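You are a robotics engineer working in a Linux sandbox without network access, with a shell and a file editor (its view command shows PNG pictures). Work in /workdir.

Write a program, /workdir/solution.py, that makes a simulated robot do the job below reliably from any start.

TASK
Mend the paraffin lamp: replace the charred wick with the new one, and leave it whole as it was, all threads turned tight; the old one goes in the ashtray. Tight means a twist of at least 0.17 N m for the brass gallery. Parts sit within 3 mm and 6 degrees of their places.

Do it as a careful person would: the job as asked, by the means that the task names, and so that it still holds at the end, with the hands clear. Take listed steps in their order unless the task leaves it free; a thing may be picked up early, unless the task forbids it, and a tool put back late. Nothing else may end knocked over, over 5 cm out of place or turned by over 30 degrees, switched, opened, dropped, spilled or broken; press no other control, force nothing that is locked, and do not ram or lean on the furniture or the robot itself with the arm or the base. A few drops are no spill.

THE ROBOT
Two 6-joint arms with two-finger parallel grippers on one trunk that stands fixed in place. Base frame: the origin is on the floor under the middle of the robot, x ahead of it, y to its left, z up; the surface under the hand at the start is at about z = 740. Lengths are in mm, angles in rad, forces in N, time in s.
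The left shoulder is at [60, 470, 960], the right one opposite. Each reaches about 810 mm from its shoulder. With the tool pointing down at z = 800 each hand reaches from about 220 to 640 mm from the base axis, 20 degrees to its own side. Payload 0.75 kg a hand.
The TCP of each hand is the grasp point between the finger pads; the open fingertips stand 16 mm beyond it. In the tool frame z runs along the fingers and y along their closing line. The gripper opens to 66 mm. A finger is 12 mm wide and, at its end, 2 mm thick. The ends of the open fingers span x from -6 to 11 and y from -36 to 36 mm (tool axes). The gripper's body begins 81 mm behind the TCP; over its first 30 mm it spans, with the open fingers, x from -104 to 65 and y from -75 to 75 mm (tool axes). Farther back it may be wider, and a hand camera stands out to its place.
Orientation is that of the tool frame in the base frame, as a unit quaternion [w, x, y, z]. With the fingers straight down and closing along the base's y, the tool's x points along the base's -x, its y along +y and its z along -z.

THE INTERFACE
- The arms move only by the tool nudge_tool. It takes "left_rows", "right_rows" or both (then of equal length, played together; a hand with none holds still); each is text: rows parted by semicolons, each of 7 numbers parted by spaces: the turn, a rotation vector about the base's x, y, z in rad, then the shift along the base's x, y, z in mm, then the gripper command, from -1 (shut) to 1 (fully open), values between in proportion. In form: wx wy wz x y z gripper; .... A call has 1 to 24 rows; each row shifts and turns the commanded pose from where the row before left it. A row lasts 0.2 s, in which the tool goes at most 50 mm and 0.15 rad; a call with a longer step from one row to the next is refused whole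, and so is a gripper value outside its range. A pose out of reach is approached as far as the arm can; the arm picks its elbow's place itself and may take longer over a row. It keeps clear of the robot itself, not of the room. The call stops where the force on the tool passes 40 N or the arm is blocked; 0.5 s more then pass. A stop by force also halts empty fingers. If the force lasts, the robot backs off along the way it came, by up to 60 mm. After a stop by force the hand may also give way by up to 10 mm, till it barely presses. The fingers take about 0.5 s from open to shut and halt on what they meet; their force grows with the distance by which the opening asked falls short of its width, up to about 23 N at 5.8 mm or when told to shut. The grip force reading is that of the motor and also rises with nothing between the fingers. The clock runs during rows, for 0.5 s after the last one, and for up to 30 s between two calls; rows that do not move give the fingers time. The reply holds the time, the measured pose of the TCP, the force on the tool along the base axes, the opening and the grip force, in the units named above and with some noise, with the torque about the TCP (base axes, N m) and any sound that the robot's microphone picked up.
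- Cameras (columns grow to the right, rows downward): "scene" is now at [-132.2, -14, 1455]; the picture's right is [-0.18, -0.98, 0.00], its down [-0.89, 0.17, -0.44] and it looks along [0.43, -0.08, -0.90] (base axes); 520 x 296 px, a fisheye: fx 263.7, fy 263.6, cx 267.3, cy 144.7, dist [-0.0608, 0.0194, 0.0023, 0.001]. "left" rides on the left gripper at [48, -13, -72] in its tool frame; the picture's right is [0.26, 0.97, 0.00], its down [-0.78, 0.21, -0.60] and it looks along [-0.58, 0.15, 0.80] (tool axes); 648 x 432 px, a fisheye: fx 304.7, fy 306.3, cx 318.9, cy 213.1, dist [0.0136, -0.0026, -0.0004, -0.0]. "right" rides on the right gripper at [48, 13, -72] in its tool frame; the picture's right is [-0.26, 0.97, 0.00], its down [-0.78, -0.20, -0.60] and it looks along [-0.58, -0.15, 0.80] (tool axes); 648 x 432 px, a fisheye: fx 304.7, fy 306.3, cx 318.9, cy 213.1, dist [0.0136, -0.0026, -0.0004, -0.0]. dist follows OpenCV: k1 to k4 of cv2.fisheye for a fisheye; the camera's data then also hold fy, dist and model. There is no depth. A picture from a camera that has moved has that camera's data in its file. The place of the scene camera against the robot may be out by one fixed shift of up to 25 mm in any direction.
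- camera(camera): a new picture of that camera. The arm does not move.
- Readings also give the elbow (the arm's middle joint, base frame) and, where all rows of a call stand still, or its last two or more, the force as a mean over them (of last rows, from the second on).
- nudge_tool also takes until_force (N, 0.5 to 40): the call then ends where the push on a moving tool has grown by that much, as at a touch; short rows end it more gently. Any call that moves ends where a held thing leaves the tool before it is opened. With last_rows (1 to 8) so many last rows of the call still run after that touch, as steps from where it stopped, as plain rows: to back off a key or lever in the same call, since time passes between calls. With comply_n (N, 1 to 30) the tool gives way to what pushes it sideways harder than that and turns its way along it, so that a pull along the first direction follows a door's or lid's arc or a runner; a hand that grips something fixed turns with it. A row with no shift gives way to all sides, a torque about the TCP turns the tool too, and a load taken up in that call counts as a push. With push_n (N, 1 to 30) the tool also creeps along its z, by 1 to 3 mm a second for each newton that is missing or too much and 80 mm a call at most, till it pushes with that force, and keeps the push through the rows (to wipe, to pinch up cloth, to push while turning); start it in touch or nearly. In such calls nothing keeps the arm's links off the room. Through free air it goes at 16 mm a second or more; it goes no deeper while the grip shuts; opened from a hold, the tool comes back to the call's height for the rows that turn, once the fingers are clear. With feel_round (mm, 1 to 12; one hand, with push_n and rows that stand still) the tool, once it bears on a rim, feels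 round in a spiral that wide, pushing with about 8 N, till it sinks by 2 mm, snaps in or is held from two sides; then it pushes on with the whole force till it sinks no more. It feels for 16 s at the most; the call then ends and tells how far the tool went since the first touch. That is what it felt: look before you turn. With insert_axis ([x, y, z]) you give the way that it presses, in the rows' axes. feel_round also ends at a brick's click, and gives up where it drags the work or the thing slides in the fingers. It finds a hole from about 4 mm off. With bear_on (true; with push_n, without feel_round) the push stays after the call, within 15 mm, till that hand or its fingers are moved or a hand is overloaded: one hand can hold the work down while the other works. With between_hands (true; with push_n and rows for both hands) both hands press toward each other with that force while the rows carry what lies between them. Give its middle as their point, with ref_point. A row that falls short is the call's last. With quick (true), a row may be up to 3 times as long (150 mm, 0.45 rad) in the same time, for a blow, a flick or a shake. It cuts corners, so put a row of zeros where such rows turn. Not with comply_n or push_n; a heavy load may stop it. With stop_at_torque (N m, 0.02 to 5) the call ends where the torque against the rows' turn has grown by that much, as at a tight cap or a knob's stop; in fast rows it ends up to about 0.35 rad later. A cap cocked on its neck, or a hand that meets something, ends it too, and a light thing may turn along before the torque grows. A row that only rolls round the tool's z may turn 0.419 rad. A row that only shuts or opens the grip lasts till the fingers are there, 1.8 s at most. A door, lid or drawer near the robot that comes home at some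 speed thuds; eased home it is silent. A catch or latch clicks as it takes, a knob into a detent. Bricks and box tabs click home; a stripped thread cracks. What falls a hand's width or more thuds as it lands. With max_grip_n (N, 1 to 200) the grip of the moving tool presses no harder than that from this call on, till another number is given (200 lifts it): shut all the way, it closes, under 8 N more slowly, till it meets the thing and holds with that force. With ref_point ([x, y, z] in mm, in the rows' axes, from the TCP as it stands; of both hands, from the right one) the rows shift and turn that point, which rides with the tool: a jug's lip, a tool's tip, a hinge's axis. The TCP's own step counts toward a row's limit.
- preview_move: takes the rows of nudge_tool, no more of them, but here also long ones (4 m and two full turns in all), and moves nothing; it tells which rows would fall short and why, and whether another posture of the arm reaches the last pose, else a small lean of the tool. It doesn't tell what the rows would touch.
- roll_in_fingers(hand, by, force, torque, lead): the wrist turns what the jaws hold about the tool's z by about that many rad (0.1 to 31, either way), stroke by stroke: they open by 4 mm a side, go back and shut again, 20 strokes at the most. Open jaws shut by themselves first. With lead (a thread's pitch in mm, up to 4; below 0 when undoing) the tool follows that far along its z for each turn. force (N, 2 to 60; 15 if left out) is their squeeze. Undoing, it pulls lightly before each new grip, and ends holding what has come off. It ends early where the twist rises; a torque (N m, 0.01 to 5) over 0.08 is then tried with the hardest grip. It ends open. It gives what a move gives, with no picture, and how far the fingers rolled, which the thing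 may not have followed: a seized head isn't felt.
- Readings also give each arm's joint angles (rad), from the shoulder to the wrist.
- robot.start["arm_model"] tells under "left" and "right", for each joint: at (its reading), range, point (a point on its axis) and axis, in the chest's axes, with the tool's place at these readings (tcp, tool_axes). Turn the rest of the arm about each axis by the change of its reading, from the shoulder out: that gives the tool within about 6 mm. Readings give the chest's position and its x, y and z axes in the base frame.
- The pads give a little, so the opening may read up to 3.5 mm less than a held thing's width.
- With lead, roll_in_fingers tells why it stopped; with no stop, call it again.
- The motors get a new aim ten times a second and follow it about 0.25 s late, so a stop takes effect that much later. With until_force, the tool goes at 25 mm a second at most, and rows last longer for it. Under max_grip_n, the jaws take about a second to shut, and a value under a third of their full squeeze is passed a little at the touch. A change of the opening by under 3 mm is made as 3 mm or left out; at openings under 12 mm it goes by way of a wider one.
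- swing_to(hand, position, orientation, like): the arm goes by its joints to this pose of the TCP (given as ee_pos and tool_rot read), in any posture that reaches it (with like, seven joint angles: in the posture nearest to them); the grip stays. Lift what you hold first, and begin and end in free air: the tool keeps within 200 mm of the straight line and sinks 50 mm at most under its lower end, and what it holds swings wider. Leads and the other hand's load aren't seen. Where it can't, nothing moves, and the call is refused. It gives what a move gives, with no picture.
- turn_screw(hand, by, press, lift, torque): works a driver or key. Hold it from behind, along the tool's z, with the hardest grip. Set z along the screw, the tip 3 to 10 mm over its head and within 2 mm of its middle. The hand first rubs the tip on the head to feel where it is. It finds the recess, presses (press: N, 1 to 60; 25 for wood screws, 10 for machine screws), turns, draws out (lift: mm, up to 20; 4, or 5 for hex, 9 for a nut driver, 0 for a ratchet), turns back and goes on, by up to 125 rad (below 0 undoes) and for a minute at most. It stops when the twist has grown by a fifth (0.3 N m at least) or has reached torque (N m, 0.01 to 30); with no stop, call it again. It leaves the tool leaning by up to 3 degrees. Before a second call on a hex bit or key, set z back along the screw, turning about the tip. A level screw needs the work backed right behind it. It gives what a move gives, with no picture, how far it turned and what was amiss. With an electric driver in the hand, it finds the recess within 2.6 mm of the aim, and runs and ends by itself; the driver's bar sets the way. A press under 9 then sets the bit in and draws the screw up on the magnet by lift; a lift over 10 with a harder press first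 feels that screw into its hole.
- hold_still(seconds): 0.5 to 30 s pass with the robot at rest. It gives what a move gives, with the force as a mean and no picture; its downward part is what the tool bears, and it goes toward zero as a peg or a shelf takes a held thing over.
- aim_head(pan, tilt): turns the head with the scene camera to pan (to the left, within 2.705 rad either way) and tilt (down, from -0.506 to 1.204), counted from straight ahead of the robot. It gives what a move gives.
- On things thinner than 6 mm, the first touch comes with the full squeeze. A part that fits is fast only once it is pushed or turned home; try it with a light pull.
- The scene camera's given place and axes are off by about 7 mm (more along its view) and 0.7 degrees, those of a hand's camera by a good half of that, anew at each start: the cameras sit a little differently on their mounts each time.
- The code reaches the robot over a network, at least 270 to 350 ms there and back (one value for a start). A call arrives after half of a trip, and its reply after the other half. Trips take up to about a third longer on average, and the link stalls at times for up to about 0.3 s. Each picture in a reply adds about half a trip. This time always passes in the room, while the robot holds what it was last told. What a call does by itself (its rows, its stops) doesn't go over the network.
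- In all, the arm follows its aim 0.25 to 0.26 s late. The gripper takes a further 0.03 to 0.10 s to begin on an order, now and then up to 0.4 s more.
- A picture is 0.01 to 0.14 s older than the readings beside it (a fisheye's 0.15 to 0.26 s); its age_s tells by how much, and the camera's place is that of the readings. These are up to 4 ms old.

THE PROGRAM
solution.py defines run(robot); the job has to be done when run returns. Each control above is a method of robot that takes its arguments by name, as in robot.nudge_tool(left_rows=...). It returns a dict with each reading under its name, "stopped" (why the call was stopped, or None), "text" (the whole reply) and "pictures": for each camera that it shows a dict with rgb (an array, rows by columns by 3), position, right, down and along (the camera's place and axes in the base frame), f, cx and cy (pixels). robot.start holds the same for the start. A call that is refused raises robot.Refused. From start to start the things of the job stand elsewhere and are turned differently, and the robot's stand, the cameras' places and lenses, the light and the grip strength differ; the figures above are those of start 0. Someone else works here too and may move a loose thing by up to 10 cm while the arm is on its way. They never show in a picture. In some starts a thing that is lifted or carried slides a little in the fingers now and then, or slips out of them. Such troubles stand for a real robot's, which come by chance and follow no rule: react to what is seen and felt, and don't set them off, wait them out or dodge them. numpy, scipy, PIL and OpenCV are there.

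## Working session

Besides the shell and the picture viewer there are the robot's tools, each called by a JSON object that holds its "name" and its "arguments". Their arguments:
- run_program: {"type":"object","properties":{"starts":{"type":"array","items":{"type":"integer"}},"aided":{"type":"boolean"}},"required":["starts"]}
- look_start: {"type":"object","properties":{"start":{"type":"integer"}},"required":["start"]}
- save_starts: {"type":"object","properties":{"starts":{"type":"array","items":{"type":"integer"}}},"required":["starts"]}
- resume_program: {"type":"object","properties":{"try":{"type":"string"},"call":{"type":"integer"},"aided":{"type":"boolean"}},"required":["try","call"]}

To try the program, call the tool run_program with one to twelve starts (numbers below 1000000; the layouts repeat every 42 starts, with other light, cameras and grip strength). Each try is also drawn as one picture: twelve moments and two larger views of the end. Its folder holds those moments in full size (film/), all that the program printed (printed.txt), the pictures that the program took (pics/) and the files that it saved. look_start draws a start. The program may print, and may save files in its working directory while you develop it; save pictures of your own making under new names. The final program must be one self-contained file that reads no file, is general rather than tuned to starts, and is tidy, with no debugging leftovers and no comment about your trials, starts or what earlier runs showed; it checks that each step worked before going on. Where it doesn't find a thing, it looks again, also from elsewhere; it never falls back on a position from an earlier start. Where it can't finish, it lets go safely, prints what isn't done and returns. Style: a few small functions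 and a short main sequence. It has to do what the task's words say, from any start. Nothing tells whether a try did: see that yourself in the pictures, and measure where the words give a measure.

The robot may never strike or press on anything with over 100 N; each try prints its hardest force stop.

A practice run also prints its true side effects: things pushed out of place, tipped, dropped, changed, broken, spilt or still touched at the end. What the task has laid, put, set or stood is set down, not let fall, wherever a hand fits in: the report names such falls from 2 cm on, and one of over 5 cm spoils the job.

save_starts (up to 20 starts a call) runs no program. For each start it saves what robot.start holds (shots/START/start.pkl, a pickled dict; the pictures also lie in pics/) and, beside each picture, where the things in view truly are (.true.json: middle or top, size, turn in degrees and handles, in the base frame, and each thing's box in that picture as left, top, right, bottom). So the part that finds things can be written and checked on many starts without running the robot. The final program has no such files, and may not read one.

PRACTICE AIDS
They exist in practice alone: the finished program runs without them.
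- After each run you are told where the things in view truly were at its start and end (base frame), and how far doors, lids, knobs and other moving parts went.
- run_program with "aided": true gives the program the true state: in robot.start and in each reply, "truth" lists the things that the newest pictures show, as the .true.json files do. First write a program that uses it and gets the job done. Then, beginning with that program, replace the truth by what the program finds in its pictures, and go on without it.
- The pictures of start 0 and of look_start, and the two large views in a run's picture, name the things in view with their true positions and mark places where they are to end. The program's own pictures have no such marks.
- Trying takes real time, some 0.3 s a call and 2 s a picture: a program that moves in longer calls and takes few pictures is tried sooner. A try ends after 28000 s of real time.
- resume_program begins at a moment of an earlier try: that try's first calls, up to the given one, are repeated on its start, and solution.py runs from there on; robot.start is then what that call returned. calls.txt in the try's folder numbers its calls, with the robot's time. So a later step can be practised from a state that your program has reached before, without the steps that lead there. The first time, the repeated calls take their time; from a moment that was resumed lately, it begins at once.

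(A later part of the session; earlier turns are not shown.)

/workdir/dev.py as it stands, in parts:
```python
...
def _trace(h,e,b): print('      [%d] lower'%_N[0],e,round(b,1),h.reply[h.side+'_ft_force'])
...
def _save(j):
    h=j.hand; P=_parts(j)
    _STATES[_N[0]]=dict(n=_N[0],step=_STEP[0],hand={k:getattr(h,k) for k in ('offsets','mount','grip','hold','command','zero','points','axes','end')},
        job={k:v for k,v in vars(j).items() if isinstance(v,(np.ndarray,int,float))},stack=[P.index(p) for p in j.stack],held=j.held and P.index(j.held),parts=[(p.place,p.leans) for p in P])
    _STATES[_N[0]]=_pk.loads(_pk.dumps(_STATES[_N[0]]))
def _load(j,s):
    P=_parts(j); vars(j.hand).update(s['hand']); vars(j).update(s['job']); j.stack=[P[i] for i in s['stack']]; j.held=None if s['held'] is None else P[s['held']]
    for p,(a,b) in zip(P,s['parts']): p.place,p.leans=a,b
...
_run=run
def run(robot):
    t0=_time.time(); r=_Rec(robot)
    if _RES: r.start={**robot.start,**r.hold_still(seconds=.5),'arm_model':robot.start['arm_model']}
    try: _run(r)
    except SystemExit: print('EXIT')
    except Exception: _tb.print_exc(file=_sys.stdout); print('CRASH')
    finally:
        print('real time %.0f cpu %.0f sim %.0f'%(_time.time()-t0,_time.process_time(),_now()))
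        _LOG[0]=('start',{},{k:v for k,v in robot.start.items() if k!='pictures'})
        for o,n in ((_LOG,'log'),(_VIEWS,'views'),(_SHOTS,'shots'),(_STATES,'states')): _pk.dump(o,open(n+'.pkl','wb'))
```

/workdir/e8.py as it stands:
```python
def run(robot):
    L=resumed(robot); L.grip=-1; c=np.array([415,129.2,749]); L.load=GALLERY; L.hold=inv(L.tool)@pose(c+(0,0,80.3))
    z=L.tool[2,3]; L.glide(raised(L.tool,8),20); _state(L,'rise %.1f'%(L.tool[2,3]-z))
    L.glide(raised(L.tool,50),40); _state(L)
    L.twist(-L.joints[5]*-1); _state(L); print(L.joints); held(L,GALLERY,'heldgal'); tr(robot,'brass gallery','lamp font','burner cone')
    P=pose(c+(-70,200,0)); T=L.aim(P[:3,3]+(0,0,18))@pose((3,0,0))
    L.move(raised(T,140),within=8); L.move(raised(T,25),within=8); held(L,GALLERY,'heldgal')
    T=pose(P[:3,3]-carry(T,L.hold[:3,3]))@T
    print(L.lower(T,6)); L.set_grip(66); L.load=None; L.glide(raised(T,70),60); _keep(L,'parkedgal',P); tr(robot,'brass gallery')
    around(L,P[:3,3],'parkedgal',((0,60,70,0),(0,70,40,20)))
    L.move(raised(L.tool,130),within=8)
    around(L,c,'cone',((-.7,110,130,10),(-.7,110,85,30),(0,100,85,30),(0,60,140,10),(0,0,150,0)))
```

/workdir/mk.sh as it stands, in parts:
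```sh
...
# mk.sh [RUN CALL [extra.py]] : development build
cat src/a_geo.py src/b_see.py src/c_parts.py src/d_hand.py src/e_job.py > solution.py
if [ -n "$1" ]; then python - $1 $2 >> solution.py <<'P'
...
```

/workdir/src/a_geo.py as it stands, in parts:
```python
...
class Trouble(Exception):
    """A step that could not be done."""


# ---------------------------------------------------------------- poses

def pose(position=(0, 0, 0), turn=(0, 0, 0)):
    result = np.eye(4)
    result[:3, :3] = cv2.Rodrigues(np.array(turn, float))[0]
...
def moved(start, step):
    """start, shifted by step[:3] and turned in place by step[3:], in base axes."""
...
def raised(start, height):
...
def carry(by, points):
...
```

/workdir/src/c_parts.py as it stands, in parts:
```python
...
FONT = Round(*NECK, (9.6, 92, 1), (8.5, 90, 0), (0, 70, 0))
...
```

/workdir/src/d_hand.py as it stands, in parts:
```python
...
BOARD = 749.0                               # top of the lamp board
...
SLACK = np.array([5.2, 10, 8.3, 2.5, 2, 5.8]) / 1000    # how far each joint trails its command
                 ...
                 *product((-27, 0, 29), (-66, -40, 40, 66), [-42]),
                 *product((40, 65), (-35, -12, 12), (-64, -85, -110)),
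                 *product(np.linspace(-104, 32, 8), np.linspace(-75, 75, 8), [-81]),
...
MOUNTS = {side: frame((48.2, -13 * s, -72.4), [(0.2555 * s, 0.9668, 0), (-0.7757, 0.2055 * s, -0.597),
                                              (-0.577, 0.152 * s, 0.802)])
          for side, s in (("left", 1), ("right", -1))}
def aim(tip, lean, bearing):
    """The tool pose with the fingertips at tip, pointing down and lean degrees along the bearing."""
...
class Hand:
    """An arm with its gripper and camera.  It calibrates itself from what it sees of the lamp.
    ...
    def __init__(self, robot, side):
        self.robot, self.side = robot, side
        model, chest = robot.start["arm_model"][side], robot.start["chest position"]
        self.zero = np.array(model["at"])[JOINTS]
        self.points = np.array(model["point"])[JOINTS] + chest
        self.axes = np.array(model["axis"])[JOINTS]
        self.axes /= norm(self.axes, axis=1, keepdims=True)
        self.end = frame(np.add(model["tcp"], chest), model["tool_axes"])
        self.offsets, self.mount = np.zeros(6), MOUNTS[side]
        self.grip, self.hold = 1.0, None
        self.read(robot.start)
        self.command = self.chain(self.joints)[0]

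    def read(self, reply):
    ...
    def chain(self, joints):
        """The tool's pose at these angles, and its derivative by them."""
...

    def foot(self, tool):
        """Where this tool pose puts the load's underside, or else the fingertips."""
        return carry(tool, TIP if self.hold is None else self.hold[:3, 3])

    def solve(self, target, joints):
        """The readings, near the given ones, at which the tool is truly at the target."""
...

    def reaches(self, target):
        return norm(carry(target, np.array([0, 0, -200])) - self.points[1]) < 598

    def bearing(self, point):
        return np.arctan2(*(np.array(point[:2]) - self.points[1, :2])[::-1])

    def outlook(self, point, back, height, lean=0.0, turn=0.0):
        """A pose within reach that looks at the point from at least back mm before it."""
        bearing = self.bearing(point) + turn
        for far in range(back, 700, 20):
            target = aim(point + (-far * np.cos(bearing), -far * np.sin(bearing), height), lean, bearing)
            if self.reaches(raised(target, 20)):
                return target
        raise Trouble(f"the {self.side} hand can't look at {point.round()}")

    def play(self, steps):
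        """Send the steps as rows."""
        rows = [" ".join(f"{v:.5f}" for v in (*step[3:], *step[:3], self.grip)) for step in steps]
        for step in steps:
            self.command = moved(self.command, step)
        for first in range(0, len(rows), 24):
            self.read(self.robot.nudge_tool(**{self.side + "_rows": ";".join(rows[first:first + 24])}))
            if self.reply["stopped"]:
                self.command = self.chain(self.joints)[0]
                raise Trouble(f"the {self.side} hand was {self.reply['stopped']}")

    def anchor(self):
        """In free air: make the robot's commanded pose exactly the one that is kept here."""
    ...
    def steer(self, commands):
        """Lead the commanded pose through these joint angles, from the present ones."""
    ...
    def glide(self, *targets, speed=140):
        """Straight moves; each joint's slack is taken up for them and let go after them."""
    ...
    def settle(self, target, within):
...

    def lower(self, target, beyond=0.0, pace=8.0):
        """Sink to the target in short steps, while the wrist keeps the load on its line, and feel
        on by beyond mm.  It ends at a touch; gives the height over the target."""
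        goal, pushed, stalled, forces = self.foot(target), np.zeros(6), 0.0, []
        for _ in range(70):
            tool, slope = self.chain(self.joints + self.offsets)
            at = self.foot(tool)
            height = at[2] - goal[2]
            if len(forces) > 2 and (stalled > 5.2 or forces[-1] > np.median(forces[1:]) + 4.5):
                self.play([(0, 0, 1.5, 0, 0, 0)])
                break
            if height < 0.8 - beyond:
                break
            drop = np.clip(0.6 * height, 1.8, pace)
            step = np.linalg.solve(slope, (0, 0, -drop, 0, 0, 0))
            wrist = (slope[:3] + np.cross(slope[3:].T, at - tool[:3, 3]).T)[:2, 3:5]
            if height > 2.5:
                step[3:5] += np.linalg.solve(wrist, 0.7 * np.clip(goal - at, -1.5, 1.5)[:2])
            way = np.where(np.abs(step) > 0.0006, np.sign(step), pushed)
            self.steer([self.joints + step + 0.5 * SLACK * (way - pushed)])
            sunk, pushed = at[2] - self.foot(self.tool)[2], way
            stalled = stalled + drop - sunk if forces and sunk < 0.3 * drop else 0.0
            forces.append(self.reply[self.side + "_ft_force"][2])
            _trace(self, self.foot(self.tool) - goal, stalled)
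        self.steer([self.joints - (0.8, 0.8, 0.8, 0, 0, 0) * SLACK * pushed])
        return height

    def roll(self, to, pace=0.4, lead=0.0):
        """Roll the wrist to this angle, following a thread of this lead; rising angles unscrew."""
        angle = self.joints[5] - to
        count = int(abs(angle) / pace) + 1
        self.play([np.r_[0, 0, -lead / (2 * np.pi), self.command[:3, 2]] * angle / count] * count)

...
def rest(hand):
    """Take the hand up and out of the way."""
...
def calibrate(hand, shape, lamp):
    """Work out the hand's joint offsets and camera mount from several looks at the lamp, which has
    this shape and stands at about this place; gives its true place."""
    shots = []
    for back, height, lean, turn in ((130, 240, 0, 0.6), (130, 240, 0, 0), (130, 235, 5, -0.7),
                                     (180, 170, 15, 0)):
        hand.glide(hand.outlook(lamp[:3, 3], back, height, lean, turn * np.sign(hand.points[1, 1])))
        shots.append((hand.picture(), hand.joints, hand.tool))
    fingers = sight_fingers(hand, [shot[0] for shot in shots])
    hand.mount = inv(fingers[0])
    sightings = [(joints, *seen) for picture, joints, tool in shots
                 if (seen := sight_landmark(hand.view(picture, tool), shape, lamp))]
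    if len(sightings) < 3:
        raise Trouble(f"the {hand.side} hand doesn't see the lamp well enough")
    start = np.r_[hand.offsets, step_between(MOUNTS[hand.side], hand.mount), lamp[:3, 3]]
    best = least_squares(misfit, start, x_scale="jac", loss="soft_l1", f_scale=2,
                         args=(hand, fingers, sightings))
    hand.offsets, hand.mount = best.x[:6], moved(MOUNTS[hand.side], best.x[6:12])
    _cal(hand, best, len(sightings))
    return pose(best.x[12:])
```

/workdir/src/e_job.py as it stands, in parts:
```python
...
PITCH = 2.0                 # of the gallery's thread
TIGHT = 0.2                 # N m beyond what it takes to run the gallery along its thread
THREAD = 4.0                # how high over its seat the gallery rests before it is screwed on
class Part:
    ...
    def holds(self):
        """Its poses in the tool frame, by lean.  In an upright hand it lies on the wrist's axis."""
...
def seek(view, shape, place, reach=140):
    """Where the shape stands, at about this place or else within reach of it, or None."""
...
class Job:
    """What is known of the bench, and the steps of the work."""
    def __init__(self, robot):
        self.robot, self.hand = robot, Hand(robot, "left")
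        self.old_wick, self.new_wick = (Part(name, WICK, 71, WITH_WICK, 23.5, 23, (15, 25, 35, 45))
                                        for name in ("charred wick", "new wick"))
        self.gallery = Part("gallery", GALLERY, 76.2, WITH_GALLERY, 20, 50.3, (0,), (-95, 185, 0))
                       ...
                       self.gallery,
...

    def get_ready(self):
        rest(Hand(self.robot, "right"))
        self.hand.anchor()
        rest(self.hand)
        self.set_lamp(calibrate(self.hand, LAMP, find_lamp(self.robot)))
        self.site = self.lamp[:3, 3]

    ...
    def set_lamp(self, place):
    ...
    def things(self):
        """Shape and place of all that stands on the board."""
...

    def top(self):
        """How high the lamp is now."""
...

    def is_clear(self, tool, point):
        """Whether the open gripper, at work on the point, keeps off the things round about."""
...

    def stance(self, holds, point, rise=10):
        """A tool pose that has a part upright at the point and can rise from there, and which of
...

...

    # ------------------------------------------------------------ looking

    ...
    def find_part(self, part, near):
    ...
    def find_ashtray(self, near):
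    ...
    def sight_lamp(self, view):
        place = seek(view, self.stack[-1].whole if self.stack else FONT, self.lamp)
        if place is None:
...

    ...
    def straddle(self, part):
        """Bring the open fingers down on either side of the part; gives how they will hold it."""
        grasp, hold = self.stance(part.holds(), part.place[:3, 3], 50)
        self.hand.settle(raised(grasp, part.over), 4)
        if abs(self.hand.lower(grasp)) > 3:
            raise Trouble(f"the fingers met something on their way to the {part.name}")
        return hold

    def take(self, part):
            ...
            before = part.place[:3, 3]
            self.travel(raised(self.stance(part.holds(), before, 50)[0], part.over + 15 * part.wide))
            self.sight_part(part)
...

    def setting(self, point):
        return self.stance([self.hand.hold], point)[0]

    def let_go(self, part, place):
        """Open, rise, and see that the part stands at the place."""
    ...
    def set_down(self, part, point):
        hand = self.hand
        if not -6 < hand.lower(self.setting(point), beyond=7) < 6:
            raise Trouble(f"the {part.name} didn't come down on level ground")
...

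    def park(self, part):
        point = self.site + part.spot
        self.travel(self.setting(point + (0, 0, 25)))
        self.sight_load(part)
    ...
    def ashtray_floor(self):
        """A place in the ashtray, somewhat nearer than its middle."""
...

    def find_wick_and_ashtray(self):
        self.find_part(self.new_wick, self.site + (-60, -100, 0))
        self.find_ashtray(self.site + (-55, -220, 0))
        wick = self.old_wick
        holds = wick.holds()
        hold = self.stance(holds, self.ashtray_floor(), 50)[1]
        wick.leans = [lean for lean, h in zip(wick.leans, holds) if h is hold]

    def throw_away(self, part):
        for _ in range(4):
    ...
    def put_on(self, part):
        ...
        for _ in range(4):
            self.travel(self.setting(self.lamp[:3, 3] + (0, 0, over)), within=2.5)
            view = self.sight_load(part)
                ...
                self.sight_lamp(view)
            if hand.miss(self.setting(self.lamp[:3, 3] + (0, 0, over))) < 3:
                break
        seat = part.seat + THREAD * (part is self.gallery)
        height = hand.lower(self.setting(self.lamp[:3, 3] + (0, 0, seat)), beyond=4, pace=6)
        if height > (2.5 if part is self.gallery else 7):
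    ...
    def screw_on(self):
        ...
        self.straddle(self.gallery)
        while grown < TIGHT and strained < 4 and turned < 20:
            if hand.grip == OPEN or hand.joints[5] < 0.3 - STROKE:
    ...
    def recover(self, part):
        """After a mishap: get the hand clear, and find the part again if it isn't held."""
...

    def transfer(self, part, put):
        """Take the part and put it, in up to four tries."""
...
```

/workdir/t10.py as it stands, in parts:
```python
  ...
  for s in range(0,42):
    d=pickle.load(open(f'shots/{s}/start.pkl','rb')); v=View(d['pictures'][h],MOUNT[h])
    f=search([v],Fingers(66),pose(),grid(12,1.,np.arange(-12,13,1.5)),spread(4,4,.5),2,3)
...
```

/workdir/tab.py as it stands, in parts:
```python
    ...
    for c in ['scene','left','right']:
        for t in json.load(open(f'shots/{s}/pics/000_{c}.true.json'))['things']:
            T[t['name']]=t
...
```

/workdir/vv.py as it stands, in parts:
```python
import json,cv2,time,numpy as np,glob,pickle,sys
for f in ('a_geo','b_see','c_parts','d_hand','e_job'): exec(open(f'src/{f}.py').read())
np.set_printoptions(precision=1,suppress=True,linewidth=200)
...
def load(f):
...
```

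```bash
cd /workdir && python - <<'E'
s=open('src/a_geo.py').read()
s=s.replace('''    """A step that could not be done."""

''','''    """A step that could not be done."""


class OutOfReach(Trouble):
    """A place that the working hand can't get at."""

''')
open('src/a_geo.py','w').write(s)

s=open('src/d_hand.py').read()
s=s.replace("*product((40, 65), (-35, -12, 12), (-64, -85, -110)),","*product((40, 65), (-35, -12, 12, 35), (-64, -85, -110)),")
s=s.replace("self.grip, self.hold = 1.0, None","self.grip, self.hold, self.calibrated = 1.0, None, False")
a=s.index('    def reaches(self, target):'); b=s.index('    def play(self, steps):')
s=s[:a]+'''    def reaches(self, target):
        return norm(carry(target, np.array([0, 0, -200])) - self.points[1]) < 598

    def drawn_in(self, target):
        """The target, moved toward the shoulder as far as it takes to reach it."""
        while not self.reaches(target):
            way = (self.points[1] - carry(target, np.array([0, 0, -200]))) * (1, 1, 0.01)
            target = pose(3 * way / norm(way)) @ target
        return target

    def bearing(self, point):
        return np.arctan2(*(np.array(point[:2]) - self.points[1, :2])[::-1])

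    def outlook(self, point, back, height, lean=0.0, turn=0.0):
        """A pose within reach that looks at the point from at least back mm before it."""
        bearing = self.bearing(point) + turn
        for far in range(back, 700, 20):
            target = aim(point + (-far * np.cos(bearing), -far * np.sin(bearing), height), lean, bearing)
            if self.reaches(raised(target, 20)):
                return target
        return self.drawn_in(target)

'''+s[b:]
a=s.index('    def lower(self'); b=s.index('    def roll(self')
s=s[:a]+'''    def lower(self, target, beyond=0.0, fine=False):
        """Sink to the target in short steps, while the wrist keeps the load on its line, and feel
        on by beyond mm.  It ends at a touch; gives the height over the target."""
        goal, pushed, stalled, forces = self.foot(target), np.zeros(6), 0.0, []
        for _ in range(80):
            tool, slope = self.chain(self.joints + self.offsets)
            at = self.foot(tool)
            off, height = (goal - at)[:2], at[2] - goal[2]
            if len(forces) > 2 and (stalled > 5.2 or forces[-1] > np.median(forces[1:]) + 4.5):
                self.play([(0, 0, 1.5, 0, 0, 0)])
                break
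            if height < 0.8 - beyond:
                break
            drop = np.clip(0.6 * height, 1.8, 9 if not fine else 6 if norm(off) < 1.4 else 1.8)
            step = np.linalg.solve(slope, (0, 0, -drop, 0, 0, 0))
            wrist = (slope[:3] + np.cross(slope[3:].T, at - tool[:3, 3]).T)[:2, 3:5]
            if height > 2.5:
                turns = np.linalg.solve(wrist, np.clip(off, -2, 2))
                step[3:5] += 0.6 * turns * (abs(turns[0]) * norm(wrist[:, 0]) > 1.0, True)
            way = np.where(np.abs(step) > 0.0006, np.sign(step), pushed)
            self.steer([self.joints + step + 0.5 * SLACK * (way - pushed)])
            sunk, pushed = at[2] - self.foot(self.tool)[2], way
            stalled = stalled + drop - sunk if len(forces) > 1 and sunk < 0.3 * drop else 0.0
            forces.append(self.reply[self.side + "_ft_force"][2])
            _trace(self, self.foot(self.tool) - goal, stalled)
        self.steer([self.joints - (0.8, 0.8, 0.8, 0, 0, 0) * SLACK * pushed])
        return height

'''+s[b:]
s=s.replace('''    hand.offsets, hand.mount = best.x[:6], moved(MOUNTS[hand.side], best.x[6:12])
''','''    hand.offsets, hand.mount = best.x[:6], moved(MOUNTS[hand.side], best.x[6:12])
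    hand.calibrated = True
''')
s=s.replace('''    def foot(self, tool):''','''    def shift(self, by):
        """Move the arm's model, to make it agree with that of the other arm."""
        self.points, self.end = self.points + by, pose(by) @ self.end

    def foot(self, tool):''')
open('src/d_hand.py','w').write(s)

s=open('src/e_job.py').read()
s=s.replace('''        self.robot, self.hand = robot, Hand(robot, "left")
''','''        self.robot, self.hand, self.other = robot, Hand(robot, "left"), Hand(robot, "right")
''').replace("(15, 25, 35, 45))","(15, 25, 35))")
s=s.replace('''        rest(Hand(self.robot, "right"))
        self.hand.anchor()
        rest(self.hand)
''','''        for hand in (self.other, self.hand):
            hand.anchor()
            rest(hand)
''')
a=s.index('    def stance(self'); b=s.index('    # ------------------------------------------------------------ looking')
s=s[:a]+'''    def stances(self, hand, holds, point, rise):
        """The tool poses, and their holds, that have a part upright at the point and can rise."""
        for turn, hold in product((0, 0.3, -0.3, 0.6, -0.6, 0.9, -0.9, 1.3, -1.3), holds):
            tool = pose(point, (0, 0, hand.bearing(point) + turn)) @ inv(hold)
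            if hand.reaches(raised(tool, rise)) and self.is_clear(tool, point):
                yield tool, hold

    def stance(self, holds, point, rise=50):
        for found in self.stances(self.hand, holds, point, rise):
            return found
        raise OutOfReach(f"the {self.hand.side} hand can't get at {point.round()}")

    def setting(self, point):
        """The tool pose that has the load upright at the point."""
        return self.stance([self.hand.hold], point, 10)[0]

    def travel(self, target, within=5.0):
        """Go up, across and down to the target, over what stands on the way."""
        hand, start = self.hand, self.hand.tool
        way = np.linspace(hand.foot(start), hand.foot(target), 30)[:, :2]
        if norm(way[-1] - way[0]) > 15:
            level = 25 + max([BOARD + 41] + [
                place[2, 3] + shape.height for shape, place in self.things()
                if norm(way - place[:2, 3], axis=1).min() < shape.radius + 110])
            hand.glide(*(hand.drawn_in(raised(end, max(0, level - hand.foot(end)[2])))
                         for end in (start, target)), target)
        hand.settle(target, within)

'''+s[b:]
s=s.replace('''    def setting(self, point):
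        return self.stance([self.hand.hold], point)[0]

''','')
s=s.replace("self.stance(part.holds(), part.place[:3, 3], 50)","self.stance(part.holds(), part.place[:3, 3])").replace("self.stance(part.holds(), before, 50)","self.stance(part.holds(), before)")
s=s.replace("        self.hand.settle(raised(grasp, part.over), 4)\n        if abs(self.hand.lower(grasp)) > 3:","        self.hand.settle(raised(grasp, part.over), 5)\n        if self.hand.lower(grasp, fine=part is self.gallery) > 3:")
s=s.replace("if not -6 < hand.lower(self.setting(point), beyond=7) < 6:","if not -7 < hand.lower(self.setting(point), beyond=8) < 8:")
s=s.replace('''    def park(self, part):
        point = self.site + part.spot
''','''    def park(self, part, point=None):
        point = self.site + part.spot if point is None else point
''')
a=s.index('    def find_wick_and_ashtray'); b=s.index('    def throw_away')
s=s[:a]+'''    def find_wick_and_ashtray(self):
        """Also settle how far the hand has to lean to get the charred wick to the ashtray."""
        self.find_part(self.new_wick, self.site + (-60, -100, 0))
        self.find_ashtray(self.site + (-55, -220, 0))
        wick = self.old_wick
        wick.leans = [lean for lean, hold in zip(wick.leans, wick.holds())
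                      if any(self.stances(self.hand, [hold], self.ashtray_floor(), 65))] or wick.leans

'''+s[b:]
s=s.replace("(0, 0, over)), within=2.5)","(0, 0, over)), within=4)").replace("(0, 0, over))) < 3:","(0, 0, over))) < 5:").replace("beyond=4, pace=6)","beyond=4, fine=True)")
s=s.replace("turned < 20:","turned < 26:")
a=s.index('    def transfer(self, part, put):'); b=s.index('def run(robot):')
s=s[:a]+'''    def relay_spot(self, part):
        """A bare place on the board that both hands reach."""
        taken = [self.ashtray, self.site + BLOCK, *(place[:3, 3] for _, place in self.things())]
        spots = [self.site + (x, y, 0) for x in range(-140, 101, 20) for y in range(-220, 61, 20)]
        spots = [spot for spot in spots if all(any(self.stances(hand, holds, spot, 65)) for hand, holds
                                               in ((self.hand, [self.hand.hold]), (self.other, part.holds())))]
        if not spots:
            raise Trouble(f"there is no place to hand the {part.name} over")
        return max(spots, key=lambda spot: norm((taken - spot)[:, :2], axis=1).min())

    def change_hands(self):
        """Go on with the other hand; what is held is set down for it."""
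        if self.held:
            self.park(self.held, self.relay_spot(self.held))
        rest(self.hand)
        self.hand, self.other = self.other, self.hand
        if not self.hand.calibrated:
            self.hand.shift((self.lamp - calibrate(self.hand, self.whole(), self.lamp))[:3, 3])

    def transfer(self, part, put):
        """Take the part and put it; after trouble, try again."""
        last = None
        for _ in range(7):
            try:
                if isinstance(last, OutOfReach) or last is None and self.hand.side == "right":
                    self.change_hands()
                elif last:
                    self.recover(part)
                if self.held is None:
                    self.take(part)
                return put(part)
            except Trouble as trouble:
                print(last := trouble)
        raise Trouble(f"the {part.name} isn't where it belongs")


'''+s[b:]
s=s.replace('''    def top(self):''','''    def whole(self):
        """The lamp's shape as it is now."""
        return self.stack[-1].whole if self.stack else FONT

    def top(self):''').replace("seek(view, self.stack[-1].whole if self.stack else FONT, self.lamp)","seek(view, self.whole(), self.lamp)")
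s=s.replace('''TIGHT = 0.2 ''','''BLOCK = (-70, -150, 0)      # where the board has its wick holder, from the lamp
TIGHT = 0.2 ''')
open('src/e_job.py','w').write(s)
s=open('dev.py').read()
s=s.replace("hand={k:getattr(h,k) for k in ('offsets','mount','grip','hold','command','zero','points','axes','end')},","hands=[{k:getattr(h,k) for k in ('side','calibrated','offsets','mount','grip','hold','command','zero','points','axes','end')} for h in (j.hand,j.other)],")
s=s.replace("vars(j.hand).update(s['hand']);","[(vars(h).update(d),h.read(j.robot.start)) for h,d in zip((j.hand,j.other),s['hands'])];")
open('dev.py','w').write(s)
E
cat > t19.py <<'E'
import json,pickle,os,numpy as np,time
for f in ('a_geo','b_see','c_parts','d_hand','e_job'): exec(open(f'src/{f}.py').read())
np.set_printoptions(precision=0,suppress=True)
class R: pass
for s in range(42):
    T={}
    for c in ['scene','left','right']:
        for t in json.load(open(f'shots/{s}/pics/000_{c}.true.json'))['things']: T[t['name']]=t
    r=R(); r.start=pickle.load(open(f'shots/{s}/start.pkl','rb')); j=Job(r)
    if not all(k in T for k in ('wick','ashtray','lamp font')): print(s,'missing'); continue
    P=lambda n: np.array([*T[n]['centre'][:2],749.])
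    j.site=P('lamp font'); j.set_lamp(pose(j.site)); j.new_wick.place=pose(P('wick')); j.ashtray=P('ashtray'); out=[]
    def st(p,pt,holds=None,rise=50):
        H=holds or p.holds()
        try: t,h=j.stance(H,pt,rise)
        except Trouble as e: out.append(j.hand.side+' '+p.name[:4]+' FAIL'); return None
        b=np.arctan2(-t[0,1],t[1,1])-j.hand.bearing(pt)
        out.append('%s %.0f/%.1f'%(p.name[:4],np.degrees(np.arccos(-t[2,2])),b)); return h
    def swap(): j.hand,j.other=j.other,j.hand
    for p in reversed(j.covers):
        h=st(p,p.place[:3,3]); j.stack.remove(p); p.place=None; st(p,j.site+(0,0,j.top()+12),[h],10); st(p,j.site+p.spot,[h],10); p.place=pose(j.site+p.spot); out[-3:]=[o for o in out[-3:] if 'FAIL' in o or '0.0' not in o]
    h=st(j.old_wick,j.ashtray_floor(),None,65)
    if h is None:
        j.hand.hold=j.old_wick.holds()[0]; sp=j.relay_spot(j.old_wick); out.append(sp-j.site); swap(); h=st(j.old_wick,sp); st(j.old_wick,j.ashtray_floor()+(0,0,45),[h],10); swap()
    j.stack=[]; j.old_wick.place=pose(j.ashtray_floor())
    if st(j.new_wick,P('wick')) is None:
        swap(); h=st(j.new_wick,P('wick')); j.new_wick.place=None
        if st(j.new_wick,j.site+(0,0,104),[h],10) is None:
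            j.hand.hold=h; t=time.time(); out.append(j.relay_spot(j.new_wick)-j.site); out.append(time.time()-t)
    print(s,j.site[:2],P('wick')[:2]-j.site[:2],j.ashtray[:2]-j.site[:2],out)
E
python t19.py
```

```text
0 [420. 130.] [-120.  -48.] [ -90. -260.] ['char 15/0.0', 'new  15/0.0']
1 [520. 230.] [-155. -168.] [ -90. -260.] ['char 15/0.0', 'new  15/0.0']
2 [420. 130.] [-111.  -69.] [ -46. -244.] ['char 25/0.0', 'new  15/0.0']
3 [370.  30.] [ -78. -101.] [  25. -182.] ['char 35/0.0', 'new  15/0.0']
4 missing
5 [420. 130.] [-151. -174.] [ -90. -260.] ['char 15/0.0', 'new  15/0.0']
6 [470. 180.] [  21. -164.] [ -97. -236.] ['char 15/0.0', 'new  15/0.0']
7 [470.  80.] [  27. -119.] [-128. -214.] ['char 25/0.0', 'left new  FAIL', 'new  15/0.0', 'right new  FAIL', array([-140.,  -20.,    0.]), 0.11311149597167969]
8 [420. 230.] [  16. -125.] [ -90. -260.] ['char 15/0.0', 'new  15/0.0']
9 [420. 180.] [-129. -141.] [ -90. -260.] ['char 15/0.0', 'new  15/0.0']
10 [470. 130.] [-132. -121.] [ -90. -260.] ['char 25/0.0', 'new  15/0.0']
11 [420. 130.] [-102.   10.] [  14. -217.] ['char 25/0.0', 'new  15/0.0']
12 [420. 130.] [-137. -159.] [ -90. -260.] ['char 15/0.0', 'new  15/0.0']
13 [470.  80.] [ -12. -109.] [ -46. -242.] ['char 35/0.0', 'new  25/0.9']
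14 [470. 180.] [-129. -100.] [ -94. -224.] ['char 15/0.0', 'new  15/0.0']
15 [420. 130.] [-107. -123.] [ -90. -260.] ['char 15/0.0', 'new  15/0.0']
16 [470.  80.] [  33. -131.] [-120. -207.] ['char 25/0.0', 'left new  FAIL', 'new  15/0.0', 'right new  FAIL', array([-140.,  -20.,    0.]), 0.1137394905090332]
17 [420. 180.] [ -62. -102.] [ -90. -260.] ['char 15/0.0', 'new  15/0.0']
18 missing
19 [370. 130.] [ -22. -117.] [ -57. -241.] ['char 15/0.0', 'new  15/0.0']
20 [420. 130.] [-96.  12.] [ -90. -260.] ['char 15/0.0', 'new  25/0.0']
21 [420. 130.] [ -12. -154.] [ -90. -260.] ['char 15/0.0', 'new  15/0.0']
22 [520. 230.] [-98. -59.] [-137. -198.] ['char 15/0.0', 'new  15/0.0']
23 [420. 180.] [-109.  -92.] [ -90. -260.] ['char 15/0.0', 'new  15/0.0']
24 [420. 130.] [-132. -174.] [ -34. -246.] ['char 25/0.0', 'new  15/0.0']
25 [420. 130.] [ -63. -103.] [ -90. -260.] ['char 15/0.0', 'new  15/0.0']
26 [420.  30.] [-96. -34.] [  20. -191.] ['left char FAIL', array([-140.,   60.,    0.]), 'char 15/0.0', 'char 15/0.0', 'new  35/0.3']
27 missing
28 missing
29 [470.  80.] [  24. -131.] [-124. -226.] ['char 25/0.0', 'left new  FAIL', 'new  15/0.0', 'right new  FAIL', array([-140.,  -20.,    0.]), 0.11231493949890137]
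30 [470. 180.] [  -3. -102.] [ -90. -260.] ['char 15/0.0', 'new  25/1.3']
31 [370.  30.] [-92. -53.] [ -40. -230.] ['char 35/0.0', 'new  25/0.6']
32 [420.  80.] [ -25. -178.] [ -90. -260.] ['char 35/0.0', 'new  25/0.0']
33 [470.  80.] [-150. -144.] [ -90. -260.] ['char 35/0.0', 'new  15/0.0']
34 [370.  80.] [   5. -132.] [ -40. -243.] ['char 25/0.0', 'new  15/0.0']
35 [470.  80.] [-141.  -88.] [  20. -184.] ['char 35/0.0', 'new  15/0.0']
36 [470. 130.] [   2. -150.] [-112. -229.] ['char 15/0.0', 'new  15/0.0']
37 [520. 130.] [  11. -109.] [ -55. -245.] ['char 35/0.0', 'new  35/0.9']
38 [370. 180.] [  20. -105.] [ -45. -229.] ['char 15/0.0', 'new  35/1.3']
39 [470. 130.] [-106. -104.] [ -26. -227.] ['char 25/0.0', 'new  15/0.0']
40 [470. 180.] [ -88. -115.] [-128. -203.] ['char 15/0.0', 'new  15/0.0']
41 missing
```

```bash
cd /workdir && ls && wc -l src/*.py && cat mk.sh && cat dev.py
```

```text
ba.py
dev.py
e1.py
e2.py
e3.py
e4.py
e5.py
e6.py
e7.py
e8.py
e9.py
ex.py
fits.py
geo.py
lib0.py
mk.sh
model0.py
mont.py
old
pf.py
pics
runs
sh.py
shots
solution.py
sor.py
src
start0
summ.py
t1.py
t10.py
t11.py
t12.py
t13.py
t14.py
t15.py
t16.py
t17.py
t18.py
t19.py
t2.py
t20.py
t21.py
t22.py
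t23.py
t24.py
t25.py
t3.py
t4.py
t5.py
t6.py
t7.py
t8.py
t9.py
tab.py
v
vv.py
vw.py
x1.py
x2.py
  168 src/a_geo.py
  151 src/b_see.py
   28 src/c_parts.py
  276 src/d_hand.py
  413 src/e_job.py
 1036 total
#!/bin/bash
# mk.sh [RUN CALL [extra.py]] : development build
cat src/a_geo.py src/b_see.py src/c_parts.py src/d_hand.py src/e_job.py > solution.py
if [ -n "$1" ]; then python - $1 $2 >> solution.py <<'P'
import sys,pickle,base64
s=pickle.load(open(sys.argv[1]+'/states.pkl','rb'))[int(sys.argv[2])]
print('\n_RESUME=%r'%base64.b64encode(pickle.dumps(s)))
P
fi
[ -n "$3" ] && cat $3 >> solution.py
cat dev.py >> solution.py; python -c "import solution"


# ======== development harness ========
import pickle as _pk, time as _time, traceback as _tb, sys as _sys, base64 as _b64
np.set_printoptions(precision=1,suppress=True,linewidth=200)
_LOG=[]; _N=[0]; _SHOTS=[]; _VIEWS=[]; _STATES={}; _TRUTH={}
_RES=_pk.loads(_b64.b64decode(_RESUME)) if '_RESUME' in globals() else None
if _RES: _N[0]=_RES['n']
_SKIP=('left_','right_','chest','head','t:','taken','stops so far','left joints allow','right joints allow')
class _Rec:
    def __init__(s,r): s._r=r; s.start=r.start; s.Refused=r.Refused; _LOG.append(('start',{},r.start))
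    def __getattr__(s,name):
        def f(**k):
            r=getattr(s._r,name)(**k); _N[0]+=1; _LOG.append((name,k,{**r,'n':_N[0],'pictures':{c:{a:b for a,b in p.items() if a!='rgb'} for c,p in r.get('pictures',{}).items()}}))
            t=r.get('truth')
            if t:
                for x in (t['things'] if isinstance(t,dict) else t):
                    key=(x.get('centre'),x.get('yaw'),x.get('tilt'))
                    if 'centre' in x and x['name'] not in ('lamp board','lamp leaflet') and _TRUTH.get(x['name'])!=key:
                        _TRUTH[x['name']]=key; print('      [%d] truth %s %s yaw %s tilt %s foot %s'%(_N[0],x['name'],*key,x['foot_top_z'][0]))
            extra=[l for l in r['text'].split('\n') if not l.startswith(_SKIP)]
            if r.get('stopped') or extra: print('   [%d] !! %s stopped=%s %s'%(_N[0],name,r.get('stopped'),extra))
            return r
        return f
def _now(): return [r['t'] for _,_,r in _LOG if 't' in r][-1]
def _name(shape):
    for k,v in globals().items():
        if v is shape: return k
    return type(shape).__name__
def _overlay(view,shape,place,tag,s=2):
    im=cv2.resize(view.rgb.astype(np.uint8),None,fx=s,fy=s,interpolation=cv2.INTER_CUBIC)
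    P,_=view.outline(shape,place,3.5); v=view.shows(P); U=view.project(P)
    for u,k in zip(U,v): cv2.circle(im,tuple(np.clip(np.round((u+.5)*s-.5),-999,9999).astype(int)),1,(0,255,255) if k else (255,0,255),-1)
    if len(U):
        a=np.clip(U.min(0)-25,0,view.size-30).astype(int)*s; b=np.clip(U.max(0)+25,30,view.size).astype(int)*s; im=im[a[1]:b[1],a[0]:b[0]]
    if view.size[0]>600: im=im[::-1,::-1]
    k=400/max(im.shape[:2]); im=cv2.resize(im,None,fx=k,fy=k,interpolation=cv2.INTER_AREA if k<1 else cv2.INTER_CUBIC)
    cv2.putText(im,tag,(2,12),0,.45,(0,0,0),3); cv2.putText(im,tag,(2,12),0,.45,(255,255,255),1); _SHOTS.append((tag,cv2.imencode('.jpg',im[:,:,::-1])[1]))
_search=search
def search(views,shape,guesses,shifts,doubt,*a,**k):
    t=_time.process_time(); F=_search(views,shape,guesses,shifts,doubt,*a,**k); n=_name(shape); f=F[0]; g=guesses[len(guesses)//2]
    other=max([x.support for x in F if norm((x.place-f.place)[:3,3])>2]+[0])
    print('   [%d] fit %s at %s d=%s tilt %.1f sup %.2f/%.2f n %d (%.1fs)'%(_N[0],n,f.place[:3,3],f.place[:3,3]-g[:3,3],tilt_of(f.place),f.support,other,f.count,_time.process_time()-t))
    v=views[-1]; _VIEWS.append(dict(n=_N[0],shape=n,camera=v.camera,screens=[(_name(s),getattr(s,'gap',[0,0])[1]*2,p) for s,p in v.screens],guesses=guesses,nshifts=len(shifts),place=f.place,support=f.support,pic={a:b for a,b in getattr(v,'picture',{}).items() if a!='rgb'}))
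    _overlay(v,shape,f.place,'%d %s %.2f'%(_N[0],n,f.support)); return F
_find_blue=find_blue
def find_blue(view,near,reach):
    p=_find_blue(view,near,reach); print('   [%d] blue'%_N[0],p)
    _overlay(view,Round((0,0,0),(50,0,1),(50,18,1),(0,18,0)),pose(near if p is None else p),'%d blue'%_N[0]); return p
def _state(h,tag=''):
    T=h.tool; r=h.reply
    print('   [%d] %s foot %s z %s j6 %.3f w %.1f F %s T %s'%(_N[0],tag,h.foot(T),T[:3,2]*57.3,h.joints[5],h.opening,r[h.side+'_ft_force'],r[h.side+'_torque']))
def _cal(h,b,n): print('cal',h.side,'off',np.degrees(h.offsets),'mount',b.x[6:12]*[1,1,1,57.3,57.3,57.3],'lamp',b.x[12:],'n',n,'cost %.1f'%b.cost)
_view=Hand.view
def _v(h,p,t):
    v=_view(h,p,t); v.picture=p; return v
Hand.view=_v
def _twists(t,w): print('   twists turned %.1f'%t,' '.join('%.2f'%x for x in w))
def _mishap(j): print('   [%d] MISHAP t=%.0f'%(_N[0],_now())); j.robot.camera(camera='scene'); j.hand.picture()
def _trace(h,e,b): print('      [%d] lower'%_N[0],e,round(b,1),h.reply[h.side+'_ft_force'])
def _parts(j): return [j.old_wick,j.new_wick,*j.covers]
def _save(j):
    h=j.hand; P=_parts(j)
    _STATES[_N[0]]=dict(n=_N[0],step=_STEP[0],hands=[{k:getattr(h,k) for k in ('side','calibrated','offsets','mount','grip','hold','command','zero','points','axes','end')} for h in (j.hand,j.other)],
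        job={k:v for k,v in vars(j).items() if isinstance(v,(np.ndarray,int,float))},stack=[P.index(p) for p in j.stack],held=j.held and P.index(j.held),parts=[(p.place,p.leans) for p in P])
    _STATES[_N[0]]=_pk.loads(_pk.dumps(_STATES[_N[0]]))
def _load(j,s):
    P=_parts(j); [(vars(h).update(d),h.read(j.robot.start)) for h,d in zip((j.hand,j.other),s['hands'])]; vars(j).update(s['job']); j.stack=[P[i] for i in s['stack']]; j.held=None if s['held'] is None else P[s['held']]
    for p,(a,b) in zip(P,s['parts']): p.place,p.leans=a,b
_STEP=[0]; _DEPTH=[0]
def _step(name):
    f=getattr(Job,name)
    def g(j,*a):
        if _DEPTH[0]: return f(j,*a)
        _STEP[0]+=1
        if _RES and _STEP[0]<_RES['step']: return
        if _RES and _STEP[0]==_RES['step']:
            _load(j,_RES)
            if '_instead' in globals(): _instead(j); raise SystemExit
        print('== [%d] t=%.0f step %d %s %s'%(_N[0],_now(),_STEP[0],name,a[0].name if a else '')); _save(j); _DEPTH[0]=1
        try: f(j,*a)
        finally: _DEPTH[0]=0
    setattr(Job,name,g)
for _n in ('get_ready','transfer','find_wick_and_ashtray'): _step(_n)
def _after(cls,name,save=False):
    f=getattr(cls,name)
    def g(s,*a,**k):
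        if save: _save(s)
        r=f(s,*a,**k); h=getattr(s,'hand',s); _state(h,name+(' -> %.1f'%r if isinstance(r,float) else ''))
        if name=='sight_load': print('      hold',h.hold[:3,3],h.hold[:3,2]*57.3)
        return r
    setattr(cls,name,g)
for _n in ('lower',): _after(Hand,_n)
for _n in ('shut_on','travel','sight_load','comes_off'): _after(Job,_n)
for _n in ('screw_on','put_on','park','throw_away'): _after(Job,_n,True)
_run=run
def run(robot):
    t0=_time.time(); r=_Rec(robot)
    if _RES: r.start={**robot.start,**r.hold_still(seconds=.5),'arm_model':robot.start['arm_model']}
    try: _run(r)
    except SystemExit: print('EXIT')
    except Exception: _tb.print_exc(file=_sys.stdout); print('CRASH')
    finally:
        print('real time %.0f cpu %.0f sim %.0f'%(_time.time()-t0,_time.process_time(),_now()))
        _LOG[0]=('start',{},{k:v for k,v in robot.start.items() if k!='pictures'})
        for o,n in ((_LOG,'log'),(_VIEWS,'views'),(_SHOTS,'shots'),(_STATES,'states')): _pk.dump(o,open(n+'.pkl','wb'))
```

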